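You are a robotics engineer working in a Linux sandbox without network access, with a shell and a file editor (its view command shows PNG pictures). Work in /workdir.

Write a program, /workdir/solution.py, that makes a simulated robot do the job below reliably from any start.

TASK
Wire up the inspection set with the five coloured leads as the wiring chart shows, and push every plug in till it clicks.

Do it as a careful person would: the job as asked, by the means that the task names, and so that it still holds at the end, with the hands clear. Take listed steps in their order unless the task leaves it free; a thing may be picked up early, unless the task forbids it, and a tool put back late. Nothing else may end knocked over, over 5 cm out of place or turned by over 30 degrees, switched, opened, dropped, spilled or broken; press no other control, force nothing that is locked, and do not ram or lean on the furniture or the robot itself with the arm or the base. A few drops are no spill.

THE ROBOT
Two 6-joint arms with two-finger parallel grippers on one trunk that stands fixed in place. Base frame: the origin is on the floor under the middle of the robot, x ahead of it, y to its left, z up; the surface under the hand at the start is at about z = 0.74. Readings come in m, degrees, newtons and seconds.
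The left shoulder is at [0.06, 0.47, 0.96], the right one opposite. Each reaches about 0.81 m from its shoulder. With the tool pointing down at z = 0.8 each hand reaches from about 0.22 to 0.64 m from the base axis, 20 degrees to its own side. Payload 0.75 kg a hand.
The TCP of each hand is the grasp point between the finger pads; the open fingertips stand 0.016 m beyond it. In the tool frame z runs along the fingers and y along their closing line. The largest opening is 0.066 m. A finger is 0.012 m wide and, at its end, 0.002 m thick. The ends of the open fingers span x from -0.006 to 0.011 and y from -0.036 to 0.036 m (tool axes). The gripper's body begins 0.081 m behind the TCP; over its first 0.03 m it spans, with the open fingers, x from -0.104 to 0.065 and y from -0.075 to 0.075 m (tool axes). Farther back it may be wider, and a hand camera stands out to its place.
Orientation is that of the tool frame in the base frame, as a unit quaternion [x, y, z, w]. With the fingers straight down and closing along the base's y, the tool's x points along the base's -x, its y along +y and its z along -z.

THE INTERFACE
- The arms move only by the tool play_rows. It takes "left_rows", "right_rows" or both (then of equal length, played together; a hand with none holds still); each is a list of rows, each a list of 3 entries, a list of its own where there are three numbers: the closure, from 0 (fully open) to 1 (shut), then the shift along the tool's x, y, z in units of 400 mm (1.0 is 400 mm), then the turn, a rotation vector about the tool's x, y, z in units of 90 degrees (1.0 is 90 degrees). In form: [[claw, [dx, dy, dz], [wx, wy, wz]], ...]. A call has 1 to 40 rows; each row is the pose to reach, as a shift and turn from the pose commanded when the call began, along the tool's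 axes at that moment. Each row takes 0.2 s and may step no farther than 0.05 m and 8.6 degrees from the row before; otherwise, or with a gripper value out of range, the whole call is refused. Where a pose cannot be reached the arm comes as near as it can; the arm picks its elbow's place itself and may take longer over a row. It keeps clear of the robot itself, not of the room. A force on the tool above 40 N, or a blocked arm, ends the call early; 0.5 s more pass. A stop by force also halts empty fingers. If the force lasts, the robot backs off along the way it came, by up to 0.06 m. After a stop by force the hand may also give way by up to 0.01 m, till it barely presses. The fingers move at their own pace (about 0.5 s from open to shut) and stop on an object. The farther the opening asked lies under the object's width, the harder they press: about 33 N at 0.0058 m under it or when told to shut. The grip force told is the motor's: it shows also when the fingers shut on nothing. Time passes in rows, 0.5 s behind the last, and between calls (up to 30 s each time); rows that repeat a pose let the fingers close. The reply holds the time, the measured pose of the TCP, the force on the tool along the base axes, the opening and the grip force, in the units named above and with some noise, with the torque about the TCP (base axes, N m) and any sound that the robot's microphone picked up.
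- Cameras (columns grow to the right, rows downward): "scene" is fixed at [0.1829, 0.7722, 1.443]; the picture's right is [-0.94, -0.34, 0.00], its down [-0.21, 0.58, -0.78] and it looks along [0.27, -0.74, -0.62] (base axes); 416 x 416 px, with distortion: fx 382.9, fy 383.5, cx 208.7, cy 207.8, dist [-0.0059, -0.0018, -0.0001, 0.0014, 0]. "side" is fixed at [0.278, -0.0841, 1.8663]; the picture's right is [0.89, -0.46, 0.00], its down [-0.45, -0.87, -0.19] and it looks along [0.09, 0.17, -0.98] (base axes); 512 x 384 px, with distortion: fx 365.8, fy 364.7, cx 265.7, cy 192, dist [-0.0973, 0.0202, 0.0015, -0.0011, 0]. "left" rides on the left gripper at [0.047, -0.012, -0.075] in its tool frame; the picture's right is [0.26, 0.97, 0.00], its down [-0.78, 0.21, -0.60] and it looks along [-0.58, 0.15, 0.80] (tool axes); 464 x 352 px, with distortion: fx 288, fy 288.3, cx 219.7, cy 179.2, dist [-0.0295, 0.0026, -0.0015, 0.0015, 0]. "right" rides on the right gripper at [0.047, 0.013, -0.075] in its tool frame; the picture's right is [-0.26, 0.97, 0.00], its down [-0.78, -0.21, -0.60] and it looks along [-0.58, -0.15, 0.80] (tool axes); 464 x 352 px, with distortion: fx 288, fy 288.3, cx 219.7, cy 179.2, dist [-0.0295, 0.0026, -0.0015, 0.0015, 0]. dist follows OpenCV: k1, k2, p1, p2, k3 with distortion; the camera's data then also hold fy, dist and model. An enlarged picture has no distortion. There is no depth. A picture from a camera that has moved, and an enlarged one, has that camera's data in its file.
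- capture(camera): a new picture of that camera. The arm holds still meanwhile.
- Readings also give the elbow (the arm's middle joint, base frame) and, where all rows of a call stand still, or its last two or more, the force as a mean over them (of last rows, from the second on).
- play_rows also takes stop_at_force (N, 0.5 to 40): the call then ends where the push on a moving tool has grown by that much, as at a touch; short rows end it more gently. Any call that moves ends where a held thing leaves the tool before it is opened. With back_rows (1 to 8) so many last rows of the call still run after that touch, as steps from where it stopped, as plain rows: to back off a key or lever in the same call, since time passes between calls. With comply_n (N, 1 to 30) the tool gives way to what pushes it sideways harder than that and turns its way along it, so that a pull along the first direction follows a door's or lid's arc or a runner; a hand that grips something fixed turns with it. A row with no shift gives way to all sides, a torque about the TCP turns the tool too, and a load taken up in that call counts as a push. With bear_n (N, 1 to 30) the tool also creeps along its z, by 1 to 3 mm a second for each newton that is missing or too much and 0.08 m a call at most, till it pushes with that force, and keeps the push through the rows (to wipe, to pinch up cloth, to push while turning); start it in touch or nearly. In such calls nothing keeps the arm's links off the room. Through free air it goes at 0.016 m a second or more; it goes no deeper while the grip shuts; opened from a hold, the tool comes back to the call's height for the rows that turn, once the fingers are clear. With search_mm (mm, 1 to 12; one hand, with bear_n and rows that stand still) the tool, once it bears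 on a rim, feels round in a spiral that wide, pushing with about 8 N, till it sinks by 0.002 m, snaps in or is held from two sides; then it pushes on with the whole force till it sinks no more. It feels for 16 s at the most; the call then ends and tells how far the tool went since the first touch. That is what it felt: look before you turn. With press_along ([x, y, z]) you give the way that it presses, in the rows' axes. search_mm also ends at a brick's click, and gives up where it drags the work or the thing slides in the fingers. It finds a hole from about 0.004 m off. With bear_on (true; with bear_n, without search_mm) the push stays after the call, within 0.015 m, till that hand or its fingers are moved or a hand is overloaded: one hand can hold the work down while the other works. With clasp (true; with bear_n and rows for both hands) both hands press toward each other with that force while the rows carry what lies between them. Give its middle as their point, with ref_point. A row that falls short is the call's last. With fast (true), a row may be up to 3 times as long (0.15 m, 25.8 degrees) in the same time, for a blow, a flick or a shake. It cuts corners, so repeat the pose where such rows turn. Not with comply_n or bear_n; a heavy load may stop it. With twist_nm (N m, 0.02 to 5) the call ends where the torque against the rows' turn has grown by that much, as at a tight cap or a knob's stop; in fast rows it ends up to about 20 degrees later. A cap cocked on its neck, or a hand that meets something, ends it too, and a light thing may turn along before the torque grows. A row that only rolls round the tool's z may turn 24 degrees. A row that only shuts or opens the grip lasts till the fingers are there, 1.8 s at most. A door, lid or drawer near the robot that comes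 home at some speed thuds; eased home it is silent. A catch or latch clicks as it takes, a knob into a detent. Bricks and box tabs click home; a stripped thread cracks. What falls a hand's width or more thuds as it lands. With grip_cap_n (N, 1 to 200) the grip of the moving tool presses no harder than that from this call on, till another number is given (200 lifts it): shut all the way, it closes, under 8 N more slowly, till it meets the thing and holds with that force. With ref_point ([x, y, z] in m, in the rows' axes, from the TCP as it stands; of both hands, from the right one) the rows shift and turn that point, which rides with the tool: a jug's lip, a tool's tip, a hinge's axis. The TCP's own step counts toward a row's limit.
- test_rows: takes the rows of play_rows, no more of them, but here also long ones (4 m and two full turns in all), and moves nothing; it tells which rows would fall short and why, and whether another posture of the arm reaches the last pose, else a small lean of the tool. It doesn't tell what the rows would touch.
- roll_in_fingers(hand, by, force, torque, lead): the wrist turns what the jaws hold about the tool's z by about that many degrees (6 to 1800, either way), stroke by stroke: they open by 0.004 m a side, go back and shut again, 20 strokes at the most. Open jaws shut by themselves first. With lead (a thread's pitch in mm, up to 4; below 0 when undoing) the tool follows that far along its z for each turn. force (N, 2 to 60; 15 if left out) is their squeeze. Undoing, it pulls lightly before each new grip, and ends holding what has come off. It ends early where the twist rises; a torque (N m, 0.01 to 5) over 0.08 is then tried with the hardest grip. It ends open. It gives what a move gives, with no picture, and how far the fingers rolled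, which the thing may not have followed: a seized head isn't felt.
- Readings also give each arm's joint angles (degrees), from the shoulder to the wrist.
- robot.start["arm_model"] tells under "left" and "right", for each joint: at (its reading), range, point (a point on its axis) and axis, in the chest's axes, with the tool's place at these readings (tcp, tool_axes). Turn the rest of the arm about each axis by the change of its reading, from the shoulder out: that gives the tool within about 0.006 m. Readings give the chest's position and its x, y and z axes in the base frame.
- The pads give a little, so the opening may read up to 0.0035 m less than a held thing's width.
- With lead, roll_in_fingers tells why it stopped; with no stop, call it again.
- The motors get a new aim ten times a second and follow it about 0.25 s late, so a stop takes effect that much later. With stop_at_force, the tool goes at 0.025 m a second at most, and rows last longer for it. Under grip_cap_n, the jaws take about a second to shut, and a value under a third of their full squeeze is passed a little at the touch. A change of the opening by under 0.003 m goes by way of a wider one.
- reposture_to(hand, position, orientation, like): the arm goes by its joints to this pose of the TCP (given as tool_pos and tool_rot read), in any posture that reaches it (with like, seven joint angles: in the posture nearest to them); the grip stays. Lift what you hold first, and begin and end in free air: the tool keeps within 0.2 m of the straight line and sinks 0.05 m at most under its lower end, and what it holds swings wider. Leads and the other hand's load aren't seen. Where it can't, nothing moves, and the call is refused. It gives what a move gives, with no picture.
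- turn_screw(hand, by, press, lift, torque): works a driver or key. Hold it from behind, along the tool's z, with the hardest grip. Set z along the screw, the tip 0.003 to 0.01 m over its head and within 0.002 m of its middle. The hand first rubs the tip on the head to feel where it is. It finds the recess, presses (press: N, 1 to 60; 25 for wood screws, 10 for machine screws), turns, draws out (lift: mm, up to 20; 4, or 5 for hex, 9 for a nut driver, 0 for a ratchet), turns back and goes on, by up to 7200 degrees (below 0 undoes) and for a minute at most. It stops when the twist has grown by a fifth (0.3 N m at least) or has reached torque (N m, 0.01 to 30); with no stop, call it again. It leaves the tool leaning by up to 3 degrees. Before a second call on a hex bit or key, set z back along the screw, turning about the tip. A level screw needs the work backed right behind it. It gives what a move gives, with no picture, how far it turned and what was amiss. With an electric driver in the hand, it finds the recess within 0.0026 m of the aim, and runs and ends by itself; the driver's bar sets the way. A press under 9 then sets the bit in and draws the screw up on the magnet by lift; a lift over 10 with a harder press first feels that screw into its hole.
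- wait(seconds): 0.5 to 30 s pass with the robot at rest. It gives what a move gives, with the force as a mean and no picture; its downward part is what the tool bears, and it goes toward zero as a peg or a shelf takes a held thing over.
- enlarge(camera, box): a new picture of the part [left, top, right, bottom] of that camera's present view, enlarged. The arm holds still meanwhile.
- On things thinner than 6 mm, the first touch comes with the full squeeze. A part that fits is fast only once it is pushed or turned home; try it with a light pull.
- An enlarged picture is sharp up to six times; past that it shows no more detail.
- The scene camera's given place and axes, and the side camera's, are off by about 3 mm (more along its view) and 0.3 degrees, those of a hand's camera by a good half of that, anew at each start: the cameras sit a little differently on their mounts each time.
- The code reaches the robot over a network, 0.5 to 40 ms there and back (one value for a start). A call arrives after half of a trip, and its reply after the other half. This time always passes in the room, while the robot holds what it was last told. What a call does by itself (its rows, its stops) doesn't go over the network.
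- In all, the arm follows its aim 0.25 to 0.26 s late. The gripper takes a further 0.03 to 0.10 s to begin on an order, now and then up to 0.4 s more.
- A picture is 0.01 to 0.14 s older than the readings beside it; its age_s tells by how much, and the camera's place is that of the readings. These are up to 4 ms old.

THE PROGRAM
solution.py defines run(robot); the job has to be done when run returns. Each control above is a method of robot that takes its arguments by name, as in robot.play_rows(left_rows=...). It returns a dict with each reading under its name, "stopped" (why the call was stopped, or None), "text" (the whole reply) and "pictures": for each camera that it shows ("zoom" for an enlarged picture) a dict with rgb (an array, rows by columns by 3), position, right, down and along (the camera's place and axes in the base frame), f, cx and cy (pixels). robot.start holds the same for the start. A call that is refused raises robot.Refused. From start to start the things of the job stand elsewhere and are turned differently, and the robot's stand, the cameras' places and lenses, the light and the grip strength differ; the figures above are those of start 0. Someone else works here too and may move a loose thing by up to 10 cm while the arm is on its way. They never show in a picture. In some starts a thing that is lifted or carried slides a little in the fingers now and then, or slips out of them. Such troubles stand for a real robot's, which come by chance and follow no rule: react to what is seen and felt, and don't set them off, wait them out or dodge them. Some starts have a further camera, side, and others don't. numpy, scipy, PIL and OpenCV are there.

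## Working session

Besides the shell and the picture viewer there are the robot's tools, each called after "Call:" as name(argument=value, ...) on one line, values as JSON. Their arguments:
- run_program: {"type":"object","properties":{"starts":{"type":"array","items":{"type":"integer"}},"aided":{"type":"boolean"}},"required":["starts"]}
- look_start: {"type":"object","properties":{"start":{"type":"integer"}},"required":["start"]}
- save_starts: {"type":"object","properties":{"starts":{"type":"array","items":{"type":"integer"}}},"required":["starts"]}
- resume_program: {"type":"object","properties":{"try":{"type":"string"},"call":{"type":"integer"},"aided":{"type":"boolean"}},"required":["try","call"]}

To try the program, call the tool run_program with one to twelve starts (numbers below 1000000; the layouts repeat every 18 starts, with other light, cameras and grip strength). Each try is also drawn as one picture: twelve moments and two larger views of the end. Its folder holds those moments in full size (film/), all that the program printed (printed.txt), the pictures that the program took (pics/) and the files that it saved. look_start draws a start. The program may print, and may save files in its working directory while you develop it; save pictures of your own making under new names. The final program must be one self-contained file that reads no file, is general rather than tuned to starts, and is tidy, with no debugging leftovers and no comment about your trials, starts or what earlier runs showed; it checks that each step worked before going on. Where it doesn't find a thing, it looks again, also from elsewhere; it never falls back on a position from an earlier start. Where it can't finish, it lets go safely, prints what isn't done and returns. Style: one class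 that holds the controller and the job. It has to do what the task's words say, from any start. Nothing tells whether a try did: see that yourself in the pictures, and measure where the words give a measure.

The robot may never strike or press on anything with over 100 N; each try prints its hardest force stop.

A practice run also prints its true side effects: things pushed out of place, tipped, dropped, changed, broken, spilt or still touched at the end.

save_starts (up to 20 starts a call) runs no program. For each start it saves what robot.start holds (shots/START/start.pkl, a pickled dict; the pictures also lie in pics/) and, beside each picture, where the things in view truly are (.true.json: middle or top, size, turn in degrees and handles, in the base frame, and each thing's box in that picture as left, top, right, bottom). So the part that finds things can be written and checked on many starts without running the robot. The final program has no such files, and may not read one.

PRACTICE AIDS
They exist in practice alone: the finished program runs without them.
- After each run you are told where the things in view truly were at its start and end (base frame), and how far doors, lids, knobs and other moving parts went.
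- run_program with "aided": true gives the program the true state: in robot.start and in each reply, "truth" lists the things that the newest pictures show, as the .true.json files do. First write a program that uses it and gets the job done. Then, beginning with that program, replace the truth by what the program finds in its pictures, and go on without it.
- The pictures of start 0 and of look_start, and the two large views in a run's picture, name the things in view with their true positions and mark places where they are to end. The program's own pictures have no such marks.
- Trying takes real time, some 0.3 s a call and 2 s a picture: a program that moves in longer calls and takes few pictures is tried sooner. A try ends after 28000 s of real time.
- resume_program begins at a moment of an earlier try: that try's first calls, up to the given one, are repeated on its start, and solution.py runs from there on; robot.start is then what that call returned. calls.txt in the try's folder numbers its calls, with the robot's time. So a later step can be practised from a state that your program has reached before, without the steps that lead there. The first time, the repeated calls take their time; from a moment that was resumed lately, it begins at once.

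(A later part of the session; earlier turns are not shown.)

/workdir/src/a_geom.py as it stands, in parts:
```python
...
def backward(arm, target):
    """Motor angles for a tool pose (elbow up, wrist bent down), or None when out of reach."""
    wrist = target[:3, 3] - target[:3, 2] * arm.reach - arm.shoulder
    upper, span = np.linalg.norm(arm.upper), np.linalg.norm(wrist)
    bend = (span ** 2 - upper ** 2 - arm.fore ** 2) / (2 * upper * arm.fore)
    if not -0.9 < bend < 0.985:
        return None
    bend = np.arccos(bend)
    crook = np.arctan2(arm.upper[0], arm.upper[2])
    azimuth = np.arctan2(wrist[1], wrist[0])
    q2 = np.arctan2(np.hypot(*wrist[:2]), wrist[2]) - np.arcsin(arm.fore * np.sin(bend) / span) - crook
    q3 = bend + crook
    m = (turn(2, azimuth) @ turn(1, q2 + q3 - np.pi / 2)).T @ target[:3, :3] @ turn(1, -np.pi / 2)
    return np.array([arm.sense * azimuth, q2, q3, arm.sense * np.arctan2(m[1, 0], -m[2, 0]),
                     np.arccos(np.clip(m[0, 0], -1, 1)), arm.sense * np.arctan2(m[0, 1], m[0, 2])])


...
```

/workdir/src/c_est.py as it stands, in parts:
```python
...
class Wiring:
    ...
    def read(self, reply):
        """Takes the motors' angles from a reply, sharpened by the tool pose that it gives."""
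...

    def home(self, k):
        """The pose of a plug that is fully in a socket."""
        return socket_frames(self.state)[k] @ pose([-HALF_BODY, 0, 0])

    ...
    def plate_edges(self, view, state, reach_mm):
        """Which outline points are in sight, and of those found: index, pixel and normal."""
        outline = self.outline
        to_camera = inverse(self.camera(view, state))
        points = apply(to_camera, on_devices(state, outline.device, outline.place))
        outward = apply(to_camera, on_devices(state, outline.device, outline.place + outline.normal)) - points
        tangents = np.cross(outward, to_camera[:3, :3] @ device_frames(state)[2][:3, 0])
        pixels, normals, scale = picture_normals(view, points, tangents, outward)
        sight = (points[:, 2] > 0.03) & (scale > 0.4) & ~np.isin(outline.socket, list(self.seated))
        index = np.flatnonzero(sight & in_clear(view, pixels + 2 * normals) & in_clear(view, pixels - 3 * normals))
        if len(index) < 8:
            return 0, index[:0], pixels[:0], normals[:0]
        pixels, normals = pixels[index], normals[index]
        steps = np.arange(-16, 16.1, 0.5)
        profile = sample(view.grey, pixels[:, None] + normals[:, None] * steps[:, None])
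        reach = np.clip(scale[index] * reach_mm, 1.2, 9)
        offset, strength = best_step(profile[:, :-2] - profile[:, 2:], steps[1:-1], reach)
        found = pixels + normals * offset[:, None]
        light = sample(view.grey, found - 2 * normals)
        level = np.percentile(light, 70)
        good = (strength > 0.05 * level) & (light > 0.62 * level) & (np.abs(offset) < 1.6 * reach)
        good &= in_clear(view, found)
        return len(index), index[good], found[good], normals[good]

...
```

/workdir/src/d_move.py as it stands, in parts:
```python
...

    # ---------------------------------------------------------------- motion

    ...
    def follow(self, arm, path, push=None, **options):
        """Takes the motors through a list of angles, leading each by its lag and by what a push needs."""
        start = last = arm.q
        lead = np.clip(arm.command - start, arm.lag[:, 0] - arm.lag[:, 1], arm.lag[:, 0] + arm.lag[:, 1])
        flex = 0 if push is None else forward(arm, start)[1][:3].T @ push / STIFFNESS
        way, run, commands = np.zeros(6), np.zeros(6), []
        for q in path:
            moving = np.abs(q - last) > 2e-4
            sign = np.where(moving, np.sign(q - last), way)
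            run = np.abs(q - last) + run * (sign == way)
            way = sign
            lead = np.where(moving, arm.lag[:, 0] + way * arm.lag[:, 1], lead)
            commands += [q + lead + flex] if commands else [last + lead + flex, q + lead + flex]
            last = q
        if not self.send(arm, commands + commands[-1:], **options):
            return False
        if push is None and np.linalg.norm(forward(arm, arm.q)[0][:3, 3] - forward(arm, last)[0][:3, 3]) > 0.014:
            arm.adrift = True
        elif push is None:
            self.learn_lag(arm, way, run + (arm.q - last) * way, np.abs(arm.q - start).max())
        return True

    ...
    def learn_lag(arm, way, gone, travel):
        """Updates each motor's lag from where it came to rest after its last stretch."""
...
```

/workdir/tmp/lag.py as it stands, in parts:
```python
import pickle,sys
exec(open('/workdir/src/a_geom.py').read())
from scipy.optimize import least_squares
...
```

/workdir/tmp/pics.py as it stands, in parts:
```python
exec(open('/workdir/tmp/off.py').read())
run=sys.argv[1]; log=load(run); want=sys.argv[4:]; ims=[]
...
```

```bash
cd /workdir; cat src/f_job.py
```

```text
    # ---------------------------------------------------------------- looking round

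    def study_row(self):
        """Shows the face plates to both hands from several sides; tells whether each hand has made them out."""
        stations = ((0.33, 0.18, 0.93, 48, 0), (0.42, 0.05, 0.87, 40, 0), (0.44, 0.33, 0.87, 22, 0),
                    (0.44, 0.2, 0.86, 28, -20), (0.36, 0.1, 0.9, 45, 0), (0.38, 0.28, 0.9, 35, 10))
        for arm in self.arms.values():
            side, good = np.sign(arm.shoulder[1]), 0
            for x, y, z, tilt, heading in stations:
                if good < 4:
                    self.travel(arm, tool_pose([x, y * side, z], np.radians(tilt), np.radians(heading * side)))
                    good += self.study_plates(self.look(arm))
            if good < 2:
                return False
        return True

    def look_down(self, place, rather=None, turned=0.0):
        """Brings a hand's camera over a place on the table and notes the plugs there."""
        for arm in sorted(self.arms.values(), key=lambda a: (a is not rather, abs(a.shoulder[1] - place[1]))):
            side = np.sign(arm.shoulder[1])
            for tilt, heading in grid([-10, 0, 10, 20, 30], [0, -25]):
                target = tool_pose([*place[:2], TABLE_Z], np.radians(tilt), np.radians(heading * side) + turned)
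                target = target @ pose([0.035, 0, -0.2])
                if self.strain(arm, target) < 3:
                    self.rise(arm, 0.85)
                    arm.claw = 0.0
                    self.travel(arm, target)
                    return self.note_plugs(arm)
        return None

    def survey(self, looks, turned=0.0):
        """Looks over the table, the likeliest places first, till all the loose plugs are known."""
        row = device_frames(self.state)[2]
        places = list(apply(row, grid([-0.06, -0.13, -0.2, -0.27], np.arange(-0.52, 0.53, 0.13), [0])))
        for _ in range(looks):
            lacking = [colour for colour in PLUGS if self.missing(colour)]
            if not (lacking and places):
                return
            colour = min(lacking, key=self.searches.get)
            self.searches[colour] += 1
            ends = list(self.ends(colour).values()) or [self.home(k) for k in self.open_sockets(colour)]
            likely = self.last_seen.get(colour, np.mean([end[:3, 3] for end in ends], 0) - [0.04, 0, 0])
            place = places.pop(np.argmin([np.linalg.norm((place - likely)[:2]) for place in places]))
            self.look_down(place, turned=turned)

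    def review(self, colour):
        """Looks again at the loose plugs of a lead that has been moved."""
        for plug in list(self.loose[colour]):
            if any(plug is other for other in self.loose[colour]):
                self.last_seen[colour] = plug[:3, 3]
                self.look_down(plug[:3, 3], self.working)

    # ---------------------------------------------------------------- taking hold

    def sight_plug(self, arm, colour, plug, reach):
        """Measures a lying plug anew from close by; gives the picture and the plug's pose, or None."""
        view = self.look(arm)
        self.study_plates(view)
        fit = self.lying_plug(view, self.tinted(view, colour), colour, plug[:3, 3],
                              heading_of(plug) + np.radians([-12, -6, 0, 6, 12]), reach)
        return view, fit.pose if fit.match > 0.55 and fit.seen > 0.5 else None

    def close_on(self, arm, frame, hold, thickness):
        """Lowers the open fingers round a thing and shuts them; tells whether they hold something."""
        arm.claw = claw_for(thickness + 0.013)
        for _ in range(4):
            if not self.move(arm, frame @ hold, step=0.008) or np.linalg.norm(self.force(arm)) > 20:
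                return False
            miss = apply(inverse(frame), self.tool(arm)[:3, 3]) - hold[:3, 3]
            if (np.abs(miss) < [0.003, 0.0015, 0.0012]).all():
                break
        self.grip(arm, 0.0)
        return arm.width > thickness - 0.0032

    def take(self, arm, colour, plug, hold):
        """Grips a plug whose pose was just measured, and notes how it sits in the fingers."""
        square = pose(np.maximum(plug[:3, 3], level(plug, colour)[:3, 3] - 0.001 * UP), turn(2, heading_of(plug)))
        if not self.close_on(arm, square, hold, PLUGS[colour][0]) or arm.width > PLUGS[colour][0] + 0.0012:
            self.let_go(arm)
            return False
        sitting = inverse(self.tool(arm)) @ plug
        along, across = unit(sitting[:3, 0] * [1, 0, 1]), [0, np.sign(sitting[1, 1]), 0]
        sitting = pose(sitting[:3, 3] * [1, 0, 1], np.c_[along, across, np.cross(along, across)])
        arm.held = SimpleNamespace(colour=colour, pose=inverse(self.seat(arm)) @ sitting)
        return True

    def let_go(self, arm):
        """Takes the load off the hand, opens it a little and draws it back."""
        self.send(arm, [arm.q + arm.lag[:, 0]] * 2)
        arm.held = None
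        self.grip(arm, max(arm.width, 0.012) + 0.013)
        self.move(arm, self.tool(arm) @ pose([0, 0, -0.045]), step=0.012)

    def held_plug(self, arm):
        return self.tool(arm) @ self.seat(arm) @ arm.held.pose

    def held_by(self, arm):
        """The tool's pose in the frame of the held plug."""
        return inverse(self.seat(arm) @ arm.held.pose)

    def watch(self, arm):
        """Measures the row and how the plug sits in the fingers; tells whether the plug is still held."""
        held = arm.held
        if arm.width < 0.6 * min(PLUGS[held.colour][:2]):
            return False
        view = self.look(arm)
        self.study_plates(view)
        close = self.look_closely(arm, view, apply(self.held_plug(arm), [-0.008, 0, 0]), 3)
        to_close = inverse(close.from_tool) @ arm.mount
        image, guess = self.tinted(close, held.colour), to_close @ held.pose
        spread = [0.004, 0.001, 0.003, 0.01, 0.12, 0.015]
        fit = fit_plug(close, image, held.colour, guess, guess, spread)
        if fit.match < 0.7:
            turned = [guess @ pose(axes=turn(1, pitch)) for pitch in np.radians(np.arange(-35, 36, 5))]
            shifts = grid(np.arange(-16, 17), [-3, -1.5, 0, 1.5, 3], np.arange(-7, 8)) @ guess[:3, :3].T / 1000
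            other = max((fit_plug(close, image, held.colour, start, start, spread)
                         for start in likeliest_plugs(close, image, held.colour, turned, shifts)[:4]),
                        key=lambda option: option.match)
            fit = other if other.match > max(fit.match + 0.15, 0.55) else fit
        if fit.match > 0.45:
            held.pose = inverse(to_close) @ fit.pose
        if fit.match > 0.6:
            self.centre_seat(arm)
        return True

    def centre_seat(self, arm):
        """A held plug lies midway between the fingers, which tells how the camera sits on the hand."""
        seat = arm.states[SEAT]
        self.state, self.cov = robust_update(lambda state: (arm.mount @ nudge(state[seat]) @ arm.held.pose)[1:2, 3],
                                             self.state, self.state, self.cov, seat, 0.0007, rounds=1)

    def carry(self, arm, plug):
        """Moves the held plug to a pose; tells whether it got there without its lead catching."""
        return self.ease(arm, plug @ self.held_by(arm))

    def put_down(self, arm, spot):
        """Lays the held plug on the table at a place."""
        colour = arm.held.colour
        self.carry(arm, shifted(spot, [0, 0, CARRY_Z - 0.02 - spot[2, 3]]))
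        target = spot @ self.held_by(arm)
        lowest = apply(target, hand_points(0.015))[:, 2].min()
        self.carry(arm, shifted(spot, [0, 0, max(TABLE_Z + 0.002 - lowest, 0.001)]))
        self.loose[colour].append(level(self.held_plug(arm), colour))
        self.let_go(arm)

    def pull_clear(self, k, views, plug):
        """Drags a plug out from under other leads; a more crowded grip is put up with each time."""
        colour = SOCKETS[k].colour
        self.drags[k] += 1
        self.fumbles[k] = 0
        if self.drags[k] > 1:
            views = [self.look_down(apply(plug, [-0.07, 0, 0]), self.working) or views[0]] + views
        drag = self.best_drag(k, views, plug)
        if drag is None or drag.cost > 10 + 7 * self.drags[k]:
            return False
        arm, frame = drag.way.arm, drag.frame
        self.grabs.append((k, frame))
        self.rise(arm, 0.85)
        arm.claw = claw_for(drag.width + 0.02)
        self.travel(arm, frame @ drag.way.hold @ pose(HOVER))
        _, seen = self.sight_plug(arm, colour, plug, 0.01)
        if seen is not None:
            frame = shifted(frame, (seen[:3, 3] - plug[:3, 3]) * [1, 1, 0])
        self.move(arm, frame @ drag.way.hold @ pose([0, 0, -0.02]))
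        if self.close_on(arm, frame, drag.way.hold, drag.width):
            self.ease(arm, shifted(self.tool(arm), drag.shift + 0.003 * UP))
        self.let_go(arm)
        return True

    # ---------------------------------------------------------------- plugging in

    def tip_place(self, arm, k):
        """Where the held plug's tip is in a socket's frame."""
        tip = apply(self.held_plug(arm), [HALF_BODY + PLUGS[arm.held.colour][2], 0, 0])
        return apply(inverse(socket_frames(self.state)[k]), tip)

    def square_to(self, k, tip):
        """The pose of a plug that is square to its socket, with its tip at a place in the socket's frame."""
        return self.home(k) @ pose(np.array(tip) - [PLUGS[SOCKETS[k].colour][2], 0, 0])

    def bring_tip(self, arm, k, tip, **options):
        return self.move(arm, self.square_to(k, tip) @ self.held_by(arm), **options)

    def line_up(self, arm, k, offset):
        """Brings the tip just before a socket, guided by pictures."""
        for stand in (0.012, 0.006):
            if not (self.bring_tip(arm, k, [-stand, *offset]) and self.watch(arm)):
                return False
        for _ in range(4):
            self.bring_tip(arm, k, [-0.002, *offset])
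            if np.linalg.norm(self.tip_place(arm, k)[1:] - offset) < 0.0008:
                break
        return np.linalg.norm(self.tip_place(arm, k)[1:] - offset) < 0.003

    def push_home(self, arm, k, offset):
        """Pushes the plug along the socket's axis, harder whenever it stalls, till it clicks; then flush."""
        length, axis = PLUGS[arm.held.colour][2], socket_frames(self.state)[k][:3, 0]
        clicks, force = self.clicks, 1.0
        for _ in range(14):
            depth = self.tip_place(arm, k)[0]
            moved = self.bring_tip(arm, k, [min(depth + 0.004, length + 0.002), *offset], push=force * axis)
            now = self.tip_place(arm, k)[0]
            if self.clicks > clicks:
                self.bring_tip(arm, k, [now + 0.003, *offset], push=(force + 3) * axis)
                return True
            force += 4 * (now - depth < 0.0015)
            felt = -self.force(arm) @ axis
            if not moved or felt > (28 if now > 0.003 else 17) or force > 26 or now > length + 0.005:
                break
        return False

    def plug_in(self, arm, k):
        """Tries the held plug in a socket, a little to one side after a miss, till it clicks."""
        for offset in np.array([(0, 0), (0, 0), (0, 1.5), (0, -1.5), (1.5, 0), (-1.5, 0)]) / 1000:
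            if self.clearance(self.home(k) @ self.held_by(arm), arm.width) < -0.001:
                break
            if self.line_up(arm, k, offset) and self.push_home(arm, k, offset):
                return True
            self.bring_tip(arm, k, [-0.008, *offset], step=0.006)
            if not offset.any():
                self.doubt(arm)
                self.carry(arm, self.home(k) @ pose(BEFORE_SOCKET))
            if not self.watch(arm):
                break
        return False

    def gap_at(self, arm, k):
        """How far a plug stands out of a socket, and its pose, by a picture; None where none is seen in it."""
        colour = SOCKETS[k].colour
        view = self.look(arm)
        self.study_plates(view)
        close = self.look_closely(arm, view, self.home(k)[:3, 3], 3)
        to_camera, image = inverse(self.camera(close)), self.tinted(close, colour)
        home = to_camera @ self.home(k)
        shifts = grid(np.arange(-0.012, 0.0021, 0.001), *[np.arange(-0.002, 0.0021, 0.001)] * 2) @ home[:3, :3].T
        turned = [home @ pose(axes=turn(0, roll)) for roll in np.radians([0, -15, 15, -30, 30, 45])]
        fits = [fit_plug(close, image, colour, start, start, [0.003, 0.001, 0.001, 0.1, 0.03, 0.03])
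                for start in likeliest_plugs(close, image, colour, turned, shifts)[:3]]
        fit = max(fits, key=lambda other: other.match)
        if fit.match < 0.5 or not shows_colour(close, fit.pose, colour):
            return None, None
        return -(inverse(home) @ fit.pose)[0, 3], self.camera(close) @ fit.pose

    def find_again(self, colour, plug, rather):
        """Looks at a plug from above, or from aside where a lead hides it; gives the picture and its pose."""
        self.last_seen[colour] = plug[:3, 3]
        for aside in (0, 0.08, -0.08):
            view = self.look_down(plug[:3, 3] + [0, aside, 0], rather)
            for other in view.plugs[colour] if view else []:
                if apart(other, plug) < 0.015 and other[:3, 0] @ plug[:3, 0] > 0.97:
                    return view, other
            self.forget(colour, plug)
            if not self.missing(colour):
                break
        return None, None

    def forget(self, colour, plug):
        self.loose[colour] = [other for other in self.loose[colour] if other is not plug]

    def wire(self, k):
        """Does the next step toward filling a socket; tells whether it got anywhere."""
        colour = SOCKETS[k].colour
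        width, height, _ = PLUGS[colour]
        plug = self.ends(colour)[k]
        direct = self.holds(plug, height, self.home(k))
        way = direct or self.holds(plug, height)
        steep, noted = self.find_again(colour, plug, way and way.arm)
        if noted is None:
            return False
        if way is None:
            return self.pull_clear(k, [steep], noted)
        arm, hold = way.arm, way.hold
        arm.claw = claw_for(width + 0.022)
        self.travel(arm, noted @ hold @ pose(HOVER))
        view, plug = self.sight_plug(arm, colour, noted, 0.015)
        square = noted if plug is None else level(plug, colour)
        room = np.vstack([finger_room(square, hold, width + 0.013), head_room(square, colour)])
        if self.fumbles[k] > 1 or self.leads_near([steep, view], colour, square)(room) > 8 * 2.2 ** self.drags[k]:
            return self.pull_clear(k, [steep, view], square)
        if plug is not None:
            self.move(arm, square @ hold @ pose([0.002, 0, -0.025]))
            _, plug = self.sight_plug(arm, colour, square, 0.006)
        if plug is None or not self.take(arm, colour, plug, hold):
            self.fumbles[k] += 1
            return False
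        self.forget(colour, noted)
        return self.deliver(arm, k, square, direct is not None)

    def deliver(self, arm, k, origin, direct):
        """Takes the held plug to its socket, or to a place from which the other hand can."""
        colour = arm.held.colour
        free = self.rise(arm, CARRY_Z) and self.watch(arm)
        if free and direct:
            free = self.carry(arm, self.home(k) @ pose(BEFORE_SOCKET)) and self.watch(arm)
            if free and self.plug_in(arm, k):
                self.let_go(arm)
                self.seated.add(k)
                self.pushed.add(k)
                gap, _ = self.gap_at(arm, k)
                return gap is not None and gap < FLUSH_GAP or self.check_socket(k)
        if arm.width < 0.6 * min(PLUGS[colour][:2]):
            self.last_seen[colour] = self.tool(arm)[:3, 3]
            self.let_go(arm)
            return False
        self.rise(arm, CARRY_Z - 0.01)
        spot = self.resting_place(arm, k) if free else None
        if spot is None or not self.carry(arm, shifted(spot, [0, 0, CARRY_Z - spot[2, 3]])):
            spot = origin
        self.put_down(arm, spot)
        self.rests.append((k, spot))
        return spot is not origin and not direct

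    def check_socket(self, k):
        """Looks whether a socket has its plug fully in; pushes it home where it stands out or hasn't clicked."""
        colour = SOCKETS[k].colour
        width, height, _ = PLUGS[colour]
        self.seated.add(k)
        way = self.holds(self.home(k), height, but=k)
        for offset in ((0, 0, -0.05), (0.015, 0.01, -0.07), (-0.005, -0.01, -0.06)) if way else ():
            way.arm.claw = claw_for(width + 0.022)
            self.travel(way.arm, self.home(k) @ way.hold @ pose(offset))
            gap, plug = self.gap_at(way.arm, k)
            doubtful = gap is not None and (gap >= FLUSH_GAP or k not in self.pushed)
            if doubtful and self.take(way.arm, colour, plug, way.hold):
                self.push_home(way.arm, k, (0, 0))
                self.let_go(way.arm)
                self.pushed.add(k)
                gap, _ = self.gap_at(way.arm, k)
            if gap is not None and gap < HOME_GAP and k in self.pushed:
                return True
        self.seated.discard(k)
        self.pushed.discard(k)
        self.last_seen[colour] = apply(self.home(k), [-0.03, 0, 0])
        return False

    def inspect(self):
        """Checks every socket that may have a plug in it; tells whether all are filled."""
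        self.pops = 0
        for k, socket in enumerate(SOCKETS):
            if k in self.seated or self.missing(socket.colour):
                self.check_socket(k)
        return len(self.seated) == len(SOCKETS) and not self.pops

    # ---------------------------------------------------------------- the job

    def wire_all(self):
        """Fills one socket after another, till an inspection finds them all filled or nothing more can be done."""
        turns, begun = [0.0, 0.5, -0.5, 0.0], None
        self.survey(14)
        for _ in range(80):
            if self.pops:
                self.inspect()
            self.survey(4)
            k = self.next_socket(begun)
            if k is not None:
                begun = k if self.wire(k) and self.setbacks[k] < 4 else None
                self.setbacks[k] += k not in self.seated
                self.review(SOCKETS[k].colour)
            elif self.inspect() or not turns or not (self.pops or any(map(self.missing, PLUGS))):
                return
            else:
                self.survey(36, turns.pop(0))

    def clear_away(self):
        """Lays down whatever is held and takes both hands away from the work."""
        for arm in sorted(self.arms.values(), key=lambda arm: arm is not self.working):
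            arm.adrift = True
            if arm.held:
                self.rise(arm, CARRY_Z)
                self.put_down(arm, level(self.held_plug(arm), arm.held.colour))
            self.park(arm)

    def do_job(self):
        for _ in range(3):
            try:
                self.clear_away()
                if self.study_row():
                    self.wire_all()
                    break
                print("The sockets can't be made out.")
            except (self.robot.Refused, np.linalg.LinAlgError) as trouble:
                print("A step broke off:", trouble)
        self.clear_away()
        for k, socket in enumerate(SOCKETS):
            if k not in self.seated:
                print(f"Not done: the {socket.colour} lead is not plugged into the {socket.name}.")
        if len(self.seated) == len(SOCKETS):
            print("All five leads are plugged in.")


def run(robot):
    Wiring(robot).do_job()
```

```bash
cd /workdir; cp -r src tmp/src_020; cat > tmp/tidy2.py <<'EOF'
import sys; sys.path.insert(0,'/workdir/tmp')
s=open('/workdir/src/d_move.py').read()
i=s.index('    # ---------------------------------------------------------------- motion')
look=s[:i].strip('\n')+'\n\n'
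open('/workdir/src/d_move.py','w').write('\n'+s[i:].replace('way, run, commands','way, gone, commands').replace('run = np.abs(q - last) + run * (sign == way)','gone = np.abs(q - last) + gone * (sign == way)').replace('self.learn_lag(arm, way, run + ','self.learn_lag(arm, way, gone + '))
c=open('/workdir/src/c_est.py').read()
c=c.replace('    def home(self, k):',look+'    def home(self, k):')
c=c.replace('''        level = np.percentile(light, 70)
        good = (strength > 0.05 * level) & (light > 0.62 * level)''','''        usual = np.percentile(light, 70)
        good = (strength > 0.05 * usual) & (light > 0.62 * usual)''')
open('/workdir/src/c_est.py','w').write(c)
a=open('/workdir/src/a_geom.py').read()
a=a.replace('upper, span = np','upper, stretch = np').replace('(span ** 2 - upper','(stretch ** 2 - upper').replace('np.sin(bend) / span)','np.sin(bend) / stretch)')
open('/workdir/src/a_geom.py','w').write(a)
EOF
python3 tmp/tidy2.py; sh tmp/build.sh; python3 tmp/lint.py; cat src/*.py | awk 'length>120' | wc -l; cat src/b_vision.py src/b_wplug.py
```

```text
unused top ['run']
unused meth ['__init__']
unread attrs []
unknown self set()
anchor unused {None} undefined set() shadows set()
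0


# -------------------------------------------------------------------- the devices and their pictures

# The inspection set from the robot's left to its right: width, height and depth of each housing, and
# each socket's place on the face (to the left of the middle) with the lead that the chart gives it.
DEVICES = (
    ("bar light", 0.068, 0.073, 0.16, ((0.0, "red"),)),
    ("light driver", 0.118, 0.083, 0.10, ((0.03, "red"), (-0.03, "white"))),
    ("computer", 0.248, 0.088, 0.15, ((0.09, "white"), (0.03, "yellow"), (-0.03, "green"), (-0.09, "blue"))),
    ("part sensor", 0.048, 0.078, 0.06, ((0.0, "yellow"),)),
    ("area camera", 0.058, 0.078, 0.07, ((0.0, "green"),)),
    ("depth camera", 0.098, 0.078, 0.05, ((0.0, "blue"),)),
)
DEVICE_TOPS = (0, 0, 0, 0.005, 0.045, 0.003)  # how far lenses and knobs stand over each housing
DEVICE_GAP = 0.042  # first guess of the space between two housings
DEVICE_FOOT = 0.001
PLATE_RIM = 0.002
SOCKET_HEIGHT = 0.039
# The dark surround of each kind of socket: a radius, or half a width and half a height.
BEZELS = {"red": (0.0085,), "white": (0.0075,), "yellow": (0.0075,),
          "green": (0.0105, 0.0085), "blue": (0.0106, 0.0066)}
SOCKETS = [SimpleNamespace(device=i, name=device[0], offset=offset, colour=colour)
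           for i, device in enumerate(DEVICES) for offset, colour in device[4]]

# Corners of a hull round one finger: tool x, distance outward from its pad, tool z.
FINGER = np.array([[0.009, 0, 0.017], [-0.002, 0, 0.017], [-0.019, 0, -0.062], [0.018, 0, -0.05],
                   [0.009, 0.003, 0.017], [0.015, 0.035, -0.022], [0.02, 0.09, -0.04], [-0.019, 0.09, -0.062]])

# The estimate: for each arm its joints' zero errors, sag, loose play and the camera's seat; then the row.
ZERO, SAG, PLAY, SEAT = np.arange(6), np.arange(6, 12), np.arange(12, 18), np.arange(18, 24)
ARM_STATES = 24
ROW = 2 * ARM_STATES + np.arange(3 + len(DEVICES) - 1)
PLAY_SPREAD = np.radians([0.25, 0.2, 0.2, 0.3, 0.3, 0.3])
ARM_SPREAD = np.r_[np.radians([1.5, 1.5, 1.5, 2, 2, 2]), np.radians([0.001, 0.8, 0.8, 0.5, 0.8, 0.001]), PLAY_SPREAD,
                   [0.0012] * 3, np.radians([0.2] * 3)]
ROW_SPREAD = np.r_[0.03, 0.12, 0.05, [0.002] * (len(DEVICES) - 1)]


def project(view, points):
    """Pixels of points given in the camera's frame."""
    x, y = (points[:, :2] / np.maximum(points[:, 2:], 0.005)).T
    k1, k2, p1, p2, k3 = view.dist
    r = np.minimum(x * x + y * y, 2.0)
    s = 1 + r * (k1 + r * (k2 + r * k3))
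    u = x * s + 2 * p1 * x * y + p2 * (r + 2 * x * x)
    v = y * s + 2 * p2 * x * y + p1 * (r + 2 * y * y)
    return np.c_[view.cx + view.fx * u, view.cy + view.fy * v]


def sample(image, pixels, method=cv2.INTER_LINEAR):
    if pixels.size == 0:
        return np.zeros(pixels.shape[:-1])
    lookup = np.clip(pixels, -9, 9999).astype(np.float32).reshape(len(pixels), -1, 2)
    return cv2.remap(image, lookup, None, method, borderMode=cv2.BORDER_REPLICATE).reshape(pixels.shape[:-1])


def in_clear(view, pixels, clear=None):
    """Which pixels lie in the picture and aren't hidden by the fingers."""
    clear = view.clear if clear is None else clear
    inside = (pixels > 1).all(-1) & (pixels < np.array(clear.shape[::-1]) - 2).all(-1)
    return inside & (sample(clear, pixels, cv2.INTER_NEAREST) > 0)


def blank(mask, view, corners):
    """Zeroes the part of a mask that a convex body takes up, given its corners in the camera's frame."""
    if corners[:, 2].min() > 0.005:
        hull = np.clip(project(view, corners), -9e3, 9e3).round().astype(np.int32)
        cv2.fillConvexPoly(mask, cv2.convexHull(hull), 0)


def resample(view, camera, origin, across, down, shape):
    """The picture laid flat on a plane, and where it is seen. across and down are one cell's steps."""
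    rows, columns = np.mgrid[:shape[0], :shape[1]]
    points = apply(inverse(camera), origin + columns.reshape(-1, 1) * across + rows.reshape(-1, 1) * down)
    pixels = project(view, points).reshape(*shape, 2)
    seen = in_clear(view, pixels) & (points[:, 2] > 0.02).reshape(shape)
    lookup = np.clip(pixels, -9, 9999).astype(np.float32)
    return cv2.remap(view.rgb, lookup, None, cv2.INTER_LINEAR, borderMode=cv2.BORDER_REPLICATE), seen


def peaks(score, radius, floor, most):
    """Rows and columns of the highest local maxima."""
    top = cv2.dilate(score, np.ones((2 * radius + 1,) * 2, np.uint8))
    found = np.argwhere((score >= top) & (score > floor))
    kept = []
    for spot in found[np.argsort(-score[tuple(found.T)])][:20 * most]:
        if all(np.abs(spot - other).max() > radius for other in kept):
            kept.append(spot)
    return kept[:most]


def best_step(strength, steps, reach):
    """Offset and height of the peak in each row of strength, preferring those near zero."""
    rows = np.arange(len(strength))
    last = len(steps) - 2
    j = np.argmax(strength * np.exp(-0.5 * (steps / reach[:, None]) ** 2), 1).clip(1, last)
    for _ in range(3):
        here = strength[rows, j]
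        j = (j + (strength[rows, j + 1] > here) - (strength[rows, j - 1] > here)).clip(1, last)
    a, b, c = strength[rows, j - 1], strength[rows, j], strength[rows, j + 1]
    return steps[j] + (steps[1] - steps[0]) * np.clip(0.5 * (a - c) / (a - 2 * b + c - 1e-9), -0.5, 0.5), b


def picture_normals(view, points, tangents, outward):
    """Pixels of edge points (camera frame), the edge's unit normal there, and pixels per mm across it."""
    pixels = project(view, points)
    along = project(view, points + 0.001 * tangents) - pixels
    normals = unit(np.c_[along[:, 1], -along[:, 0]])
    scale = ((project(view, points + 0.001 * outward) - pixels) * normals).sum(1)
    return pixels, normals * np.sign(scale)[:, None], np.abs(scale)


def face_outline():
    """Light-to-dark edges of the plates: device, socket (or -1), place and normal as (left, up)."""
    edges = []
    for i, (_, width, height, _, _) in enumerate(DEVICES):
        half, top = width / 2 - PLATE_RIM, height - PLATE_RIM
        for u in np.linspace(0.004 - half, half - 0.004, int(width / 0.005)):
            edges += [(i, -1, u, top, 0, 1), (i, -1, u, PLATE_RIM, 0, -1)]
        for v in np.linspace(0.007, top - 0.005, 13):
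            edges += [(i, -1, half, v, 1, 0), (i, -1, -half, v, -1, 0)]
    for k, socket in enumerate(SOCKETS):
        bezel = BEZELS[socket.colour]
        ring = [(np.cos(t), np.sin(t)) for t in np.arange(24) * np.pi / 12]
        if len(bezel) == 1:
            rim = [(bezel[0] * c, bezel[0] * s, -c, -s) for c, s in ring]
        else:
            rim = [edge for t in np.linspace(-0.8, 0.8, 6) for s in (1, -1)
                   for edge in ((t * bezel[0], s * bezel[1], 0, -s), (s * bezel[0], t * bezel[1], -s, 0))]
        edges += [(socket.device, k, socket.offset + u, SOCKET_HEIGHT + v, a, b) for u, v, a, b in rim]
    edges = np.array(edges)
    flat = np.zeros((len(edges), 1))
    return SimpleNamespace(device=edges[:, 0].astype(int), socket=edges[:, 1].astype(int),
                           place=np.hstack([flat, edges[:, 2:4]]), normal=np.hstack([flat, edges[:, 4:6]]))


def device_frames(state):
    """Pose of each device: origin at the foot of its face, x into it, y to the left."""
    x, y, heading = state[ROW[:3]]
    widths = np.array([device[1] for device in DEVICES])
    places = widths / 2 - np.cumsum(widths + np.r_[0, state[ROW[3:]]])
    row = pose([x, y, TABLE_Z + DEVICE_FOOT], turn(2, heading))
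    return np.array([row @ pose([0, place, 0]) for place in places - places[2]])


def socket_frames(state):
    frames = device_frames(state)
    return np.array([frames[s.device] @ pose([0, s.offset, SOCKET_HEIGHT]) for s in SOCKETS])


def on_devices(state, devices, points):
    frames = device_frames(state)[devices]
    return np.einsum("nij,nj->ni", frames[:, :3, :3], points) + frames[:, :3, 3]


def joint_errors(arm, q, state):
    """How far each joint truly stands from its motor's reading."""
    tool, jacobian, places = forward(arm, q)
    masses = ((places[2], 0.9, 2), (places[3], 0.8, 3), (0.5 * (places[3] + tool[:3, 3]), 1.0, 6))
    load = np.zeros(6)
    for place, mass, carriers in masses:
        load[:carriers] += mass * (np.cross(place - places, -UP) * jacobian[3:].T).sum(1)[:carriers]
    own = state[arm.states]
    return own[ZERO] + own[PLAY] + own[SAG] * load / [1, 0.7, 0.4, 0.05, 0.05, 1]


def true_tool(arm, q, state):
    return forward(arm, q + joint_errors(arm, q, state))[0]


def slopes(function, values, which):
    """Value of a function and its derivatives by some of its arguments."""
    base = function(values)
    columns = []
    for i in which:
        moved = values.copy()
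        moved[i] += 1e-5
        columns.append((function(moved) - base) / 1e-5)
    return base, np.stack(columns, -1)


def robust_update(misfit, start, prior, cov, which, noise, rounds=3):
    """Gauss-Newton steps on a Gaussian prior and misfits with outliers; gives values and covariance."""
    values = start.copy()
    for _ in range(rounds):
        error, part = slopes(misfit, values, which)
        jacobian = np.zeros((len(error), len(values)))
        jacobian[:, which] = part
        step = np.zeros(len(values))
        for lenience in (9, 4, 1, 1):
            weight = 1 / (noise ** 2 + (error + jacobian @ step) ** 2 / (2 * lenience))
            gain = np.linalg.inv(np.eye(len(values)) + cov @ (jacobian.T * weight) @ jacobian)
            step = gain @ (prior - values - cov @ (jacobian.T @ (weight * error)))
        values = values + step
    after = gain @ cov
    return values, (after + after.T) / 2


# -------------------------------------------------------------------- the plugs and their leads

# Width and height of each plug's body and the length of its metal tip. A plug's frame lies in the middle of its
# body, with x toward the tip and z up.
PLUGS = {"red": (0.014, 0.014, 0.010), "white": (0.013, 0.013, 0.014), "yellow": (0.013, 0.013, 0.014),
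         "green": (0.016, 0.015, 0.013), "blue": (0.017, 0.012, 0.009)}
HALF_BODY = 0.016
ROUNDING = 0.003
SLEEVE = 0.010
LEAD_LENGTH = 0.35
LEAD_THICKNESS = 0.0045
TAUT = 0.87 * LEAD_LENGTH  # the longest span that a lead is asked to bridge
HANGING = 0.044  # how high over the table a plugged lead may hang
HEADINGS = np.radians(np.arange(0, 360, 10))

CARRY_Z = 0.815
HOVER = (0.012, 0, -0.07)  # where the tool waits before a grip, in its own frame
BEFORE_SOCKET = (-0.03, 0, 0.035)  # where a plug waits before it goes in, from its seated pose
FLUSH_GAP = 0.001  # a plug that seems to stand out farther is pushed again
HOME_GAP = 0.0023  # a plug that still does after that push isn't in
MOST_SETBACKS = 15  # steps spent on one socket before it is given up


def plug_parts(colour):
    """Corners of a plug's body, of its sleeve and of the start of its lead."""
    inner = np.array([HALF_BODY, PLUGS[colour][0] / 2, PLUGS[colour][1] / 2]) - ROUNDING
    ball = unit(np.array([v for v in np.ndindex(3, 3, 3) if any(v)], float))
    body = np.vstack([(inner + ROUNDING * ball) * (2 * np.array(v) - 1) for v in np.ndindex(2, 2, 2)])
    angles = np.arange(20) * np.pi / 10

    def ring(x, radius):
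        return np.c_[np.full(20, x), radius * np.cos(angles), radius * np.sin(angles)]

    end = -HALF_BODY - SLEEVE
    return (body, np.vstack([ring(-HALF_BODY, 0.0045), ring(end, 0.003)]),
            np.vstack([ring(end, 0.003), ring(end - 0.012, 0.005)]))


PARTS = {colour: plug_parts(colour) for colour in PLUGS}


def tint(rgb, colour):
    """How strongly each pixel shows a lead's colour."""
    r, g, b = np.moveaxis(rgb.astype(np.float32), -1, 0)
    if colour == "white":
        return np.minimum(np.minimum(r, g), b)
    return np.maximum({"red": r - np.maximum(g, b) - np.maximum(g - b, 0),
                       "yellow": np.minimum(r, g) - b - np.abs(r - g) / 2,
                       "green": g - np.maximum(r, b),
                       "blue": b - np.maximum(r, g) - np.maximum(r - g, 0)}[colour], 0)


def silhouette(view, plug, colour):
    """Points on the outline of a plug posed in the camera's frame, their pixels and normals, and pixels per mm."""
    parts = PARTS[colour]
    corners = [project(view, apply(plug, part)).astype(np.float32) for part in parts]
    orders = [cv2.convexHull(pixels, returnPoints=False).ravel() for pixels in corners]
    per_mm = 0.001 * view.fx / max(plug[2, 3], 0.02)
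    places, normals = [], []
    for i, count in enumerate((70, 30)):
        loop = np.r_[orders[i], orders[i][0]]
        sides = np.diff(corners[i][loop], axis=0)
        along = np.r_[0, np.cumsum(np.linalg.norm(sides, axis=1))]
        stations = np.linspace(0, along[-1], count, endpoint=False)
        points = np.stack([np.interp(stations, along, column) for column in parts[i][loop].T], 1)
        pixels = project(view, apply(plug, points))
        outside = np.ones(count, bool)
        for j in {0, 1, 2} - {i}:
            hull = corners[j][orders[j]]
            edges = unit(np.roll(hull, -1, 0) - hull)
            offsets = pixels[:, None] - hull
            outside &= (offsets[..., 0] * edges[:, 1] - offsets[..., 1] * edges[:, 0]).max(1) > 0.4 * per_mm
        side = unit(sides[np.minimum(np.searchsorted(along, stations, "right"), len(sides)) - 1])
        places.append(points[outside])
        normals.append(np.c_[side[:, 1], -side[:, 0]][outside])
    places = np.vstack(places)
    return places, project(view, apply(plug, places)), np.vstack(normals), per_mm


def contrast(inner, outer, colour):
    """From -1 to 1: how much two samples of tint look like the two sides of a plug's outline."""
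    if colour == "white":
        step = (inner - outer) / (0.1 * inner + 8)
        return np.tanh(np.maximum(step, -0.3 * step))
    return np.tanh((inner - 1.6 * outer) / 30)


def likeliest_plugs(view, image, colour, turned, shifts):
    """Tries each of some plug poses at each of some shifts, all in the camera's frame; best first."""
    results = []
    for plug in turned:
        places, _, normals, per_mm = silhouette(view, plug, colour)
        pixels = project(view, (apply(plug, places) + shifts[:, None]).reshape(-1, 3)).reshape(len(shifts), -1, 2)
        gap = normals * max(0.8 * per_mm, 1.2)
        likeness = contrast(sample(image, pixels - gap), sample(image, pixels + gap), colour)
        scores = np.where(in_clear(view, pixels - gap, view.open), likeness, 0.15).mean(1)
        results.append((scores.max(), shifted(plug, shifts[scores.argmax()])))
    return [plug for _, plug in sorted(results, key=lambda result: -result[0])]


def plug_edges(view, image, colour, plug, reach_mm):
    """A plug's outline points, where the picture has their edge, its normal, and which are seen and found."""
    places, pixels, normals, per_mm = silhouette(view, plug, colour)
    reach = max(reach_mm * per_mm, 1.0)
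    steps = 0.5 * np.arange(-int(4 * reach) - 10, int(4 * reach) + 11)
    profile = sample(image, pixels[:, None] + normals[:, None] * steps[:, None])
    drop = profile[:, 5:-7] - profile[:, 7:-5]
    if colour == "white":
        strength = np.maximum(drop, -0.4 * drop)
    else:
        strength = drop * np.clip(contrast(profile[:, :-12], profile[:, 12:], colour), 0.03, 1)
    offset, height = best_step(strength, steps[6:-6], np.full(len(pixels), reach))
    seen = in_clear(view, pixels - 2 * normals, view.open) & in_clear(view, pixels, np.ones_like(view.open))
    found = seen & (height > 2.5) & (np.abs(offset) < 1.6 * reach)
    return places, pixels + normals * offset[:, None], normals, seen, found


def fit_plug(view, image, colour, start, prior, spread):
    """Fits a plug's pose in the camera's frame; also tells what share of its outline is seen, and matches."""
    relative = inverse(prior) @ start
    change = np.r_[relative[:3, 3], rotation_vector(relative[:3, :3])]
    noise = 0.4 + view.fx / 2500
    for reach in (1.5, 1.0, 0.6, 0.4):
        places, pixels, normals, seen, found = plug_edges(view, image, colour, prior @ nudge(change), reach)
        if found.sum() < 12:
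            return SimpleNamespace(pose=start, seen=seen.mean(), match=0.0)

        def misfit(six):
            return ((project(view, apply(prior @ nudge(six), places[found])) - pixels[found]) * normals[found]).sum(1)

        change, _ = robust_update(misfit, change, np.zeros(6), np.diag(np.square(spread)), range(6), noise, rounds=1)
    return SimpleNamespace(pose=prior @ nudge(change), seen=seen.mean(),
                           match=(np.abs(misfit(change)) < noise).sum() / max(seen.sum(), 40))


def shows_colour(view, plug, colour):
    """Whether the top of a plug, posed in the camera's frame, has its colour in the picture."""
    top = grid(np.linspace(-0.012, 0.012, 9), [-0.003, 0, 0.003], [PLUGS[colour][1] / 2])
    pixels = project(view, apply(plug, top))
    rgb = np.stack([sample(np.ascontiguousarray(view.rgb[..., i]), pixels) for i in range(3)], 1).astype(np.float32)
    if colour == "white":
        return np.mean(rgb.min(1) > np.maximum(0.75 * rgb.max(1), 70)) > 0.5
    return np.mean(tint(rgb, colour) > 0.17 * rgb.max(1) + 5) > 0.4


def grid(*axes):
    return np.stack(np.meshgrid(*axes, indexing="ij"), -1).reshape(-1, len(axes))


def apart(a, b):
    return np.linalg.norm(a[:2, 3] - b[:2, 3])


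def heading_of(frame):
    return np.arctan2(frame[1, 0], frame[0, 0])


def level(plug, colour):
    return pose([*plug[:2, 3], TABLE_Z + PLUGS[colour][1] / 2], turn(2, heading_of(plug)))


def hand_points(opening):
    """Points on the fingers, on the gripper's body and on the wrist, in the tool frame."""
    across, out, z = grid([0, 0.5, 1], [0, 0.5, 1], np.linspace(0.016, -0.05, 9)).T
    back = (0.016 - z) / 0.066
    finger = np.c_[-0.005 - 0.019 * back + across * (0.014 + 0.03 * back), opening / 2 + out * (0.003 + 0.04 * back), z]
    body = grid(np.linspace(-0.104, 0.065, 9), np.linspace(-0.075, 0.075, 7), [-0.081, -0.11])
    wrist = grid([-0.035, 0.035], [-0.035, 0.035], np.arange(-0.23, -0.11, 0.02))
    return np.vstack([finger, finger * [1, -1, 1], body, wrist])


def hold_pose(thickness, tilt, gap=0.0022):
    """The tool's pose in the frame of a lying thing, with the fingertips that far over the table.

    Upright fingers grip farther back, to stay off the face that the plug goes into.
    """
    tool = tool_pose([0, 0, 0], tilt)
    tips = [np.interp(tilt, np.radians([10, 25]), [-0.005, 0.002]), 0, gap + 0.0045 * abs(np.sin(tilt)) - thickness / 2]
    return shifted(tool, tips - apply(tool, [0.0035, 0, 0.016]))


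def finger_room(frame, hold, opening):
    """Points in and between the fingers of a hold, up to the height at which leads may hang."""
    points = apply(frame @ hold, grid(np.arange(-0.005, 0.0126, 0.0025), np.linspace(-1, 1, 13) * (opening / 2 + 0.003),
                                      np.arange(-0.04, 0.02, 0.0025)))
    return points[(points[:, 2] > TABLE_Z + 0.001) & (points[:, 2] < TABLE_Z + HANGING)]


def head_room(plug, colour):
    """Points over a lying plug, up to the height at which leads may hang."""
    width, height, tip = PLUGS[colour]
    return apply(plug, grid(np.arange(-HALF_BODY, HALF_BODY + tip, 0.0025), np.linspace(-0.5, 0.5, 5) * width,
                            np.arange(height / 2, HANGING - height / 2, 0.0025)))


def lead_curve(a, b):
    """The likely course over the table of a lead between two plugs, these included."""
    ends = [apply(plug, [-HALF_BODY - SLEEVE, 0, 0])[:2] for plug in (a, b)]
    t = np.linspace(0, 1, 50)[:, None]
    for bow in np.arange(0.02, 0.3, 0.01):
        handles = ends[0] - bow * a[:2, 0], ends[1] - bow * b[:2, 0]
        curve = (1 - t) ** 3 * ends[0] + 3 * t * (1 - t) * ((1 - t) * handles[0] + t * handles[1]) + t ** 3 * ends[1]
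        if np.linalg.norm(np.diff(curve, axis=0), axis=1).sum() > LEAD_LENGTH:
            break
    body = np.c_[np.linspace(HALF_BODY, -HALF_BODY, 5), np.zeros((5, 2))]
    return np.vstack([apply(a, body)[:, :2], curve, apply(b, body[::-1])[:, :2]])


def chance_covered(plug, curve, stray=0.0):
    """How likely a lead that is expected along a curve comes to lie over a plug or close beside it."""
    along = np.r_[0, np.cumsum(np.linalg.norm(np.diff(curve, axis=0), axis=1))]
    doubt = np.hypot(0.004 + 0.16 * np.minimum(along, along[-1] - along), stray)
    axis = apply(plug, grid([-0.02, -0.005, 0.01, 0.025], [0], [0]))[:, None, :2]
    beyond = np.maximum(np.linalg.norm(curve - axis, axis=2).min(0) - 0.02, 0)
    return (np.exp(-0.5 * (beyond / doubt) ** 2) * np.minimum(0.018 / doubt, 1)).max()


def sprung(plug, mate):
    """How a plug comes to lie as its springy lead turns it about half of the way against the table's friction."""
    way = plug[:2, 3] - lead_curve(plug, mate)[30]
    return plug @ pose(axes=turn(2, 0.6 * wrap(np.arctan2(way[1], way[0]) - heading_of(plug))))


def towed(plug, by):
    """Where a loose plug ends up when its lead's other end is taken to a place."""
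    way = np.r_[by[:2, 3] - plug[:2, 3], 0]
    return shifted(plug, unit(way) * max(np.linalg.norm(way) - 0.75 * LEAD_LENGTH, 0))


def span(a, b):
    """The distance that a lead has to bridge between two plugs."""
    return np.linalg.norm(apply(a, [-HALF_BODY - SLEEVE, 0, 0]) - apply(b, [-HALF_BODY - SLEEVE, 0, 0]))
```

```bash
cd /workdir; grep -n "gone" src/d_move.py; grep -n "\brun\b" src/*.py
```

```text
50:        way, gone, commands = np.zeros(6), np.zeros(6), []
54:            gone = np.abs(q - last) + gone * (sign == way)
64:            self.learn_lag(arm, way, gone + (arm.q - last) * way, np.abs(arm.q - start).max())
68:    def learn_lag(arm, way, gone, travel):
74:            if gone[i] > 0.001 or surprise * way[i] > 0:
src/f_job.py:392:def run(robot):
```

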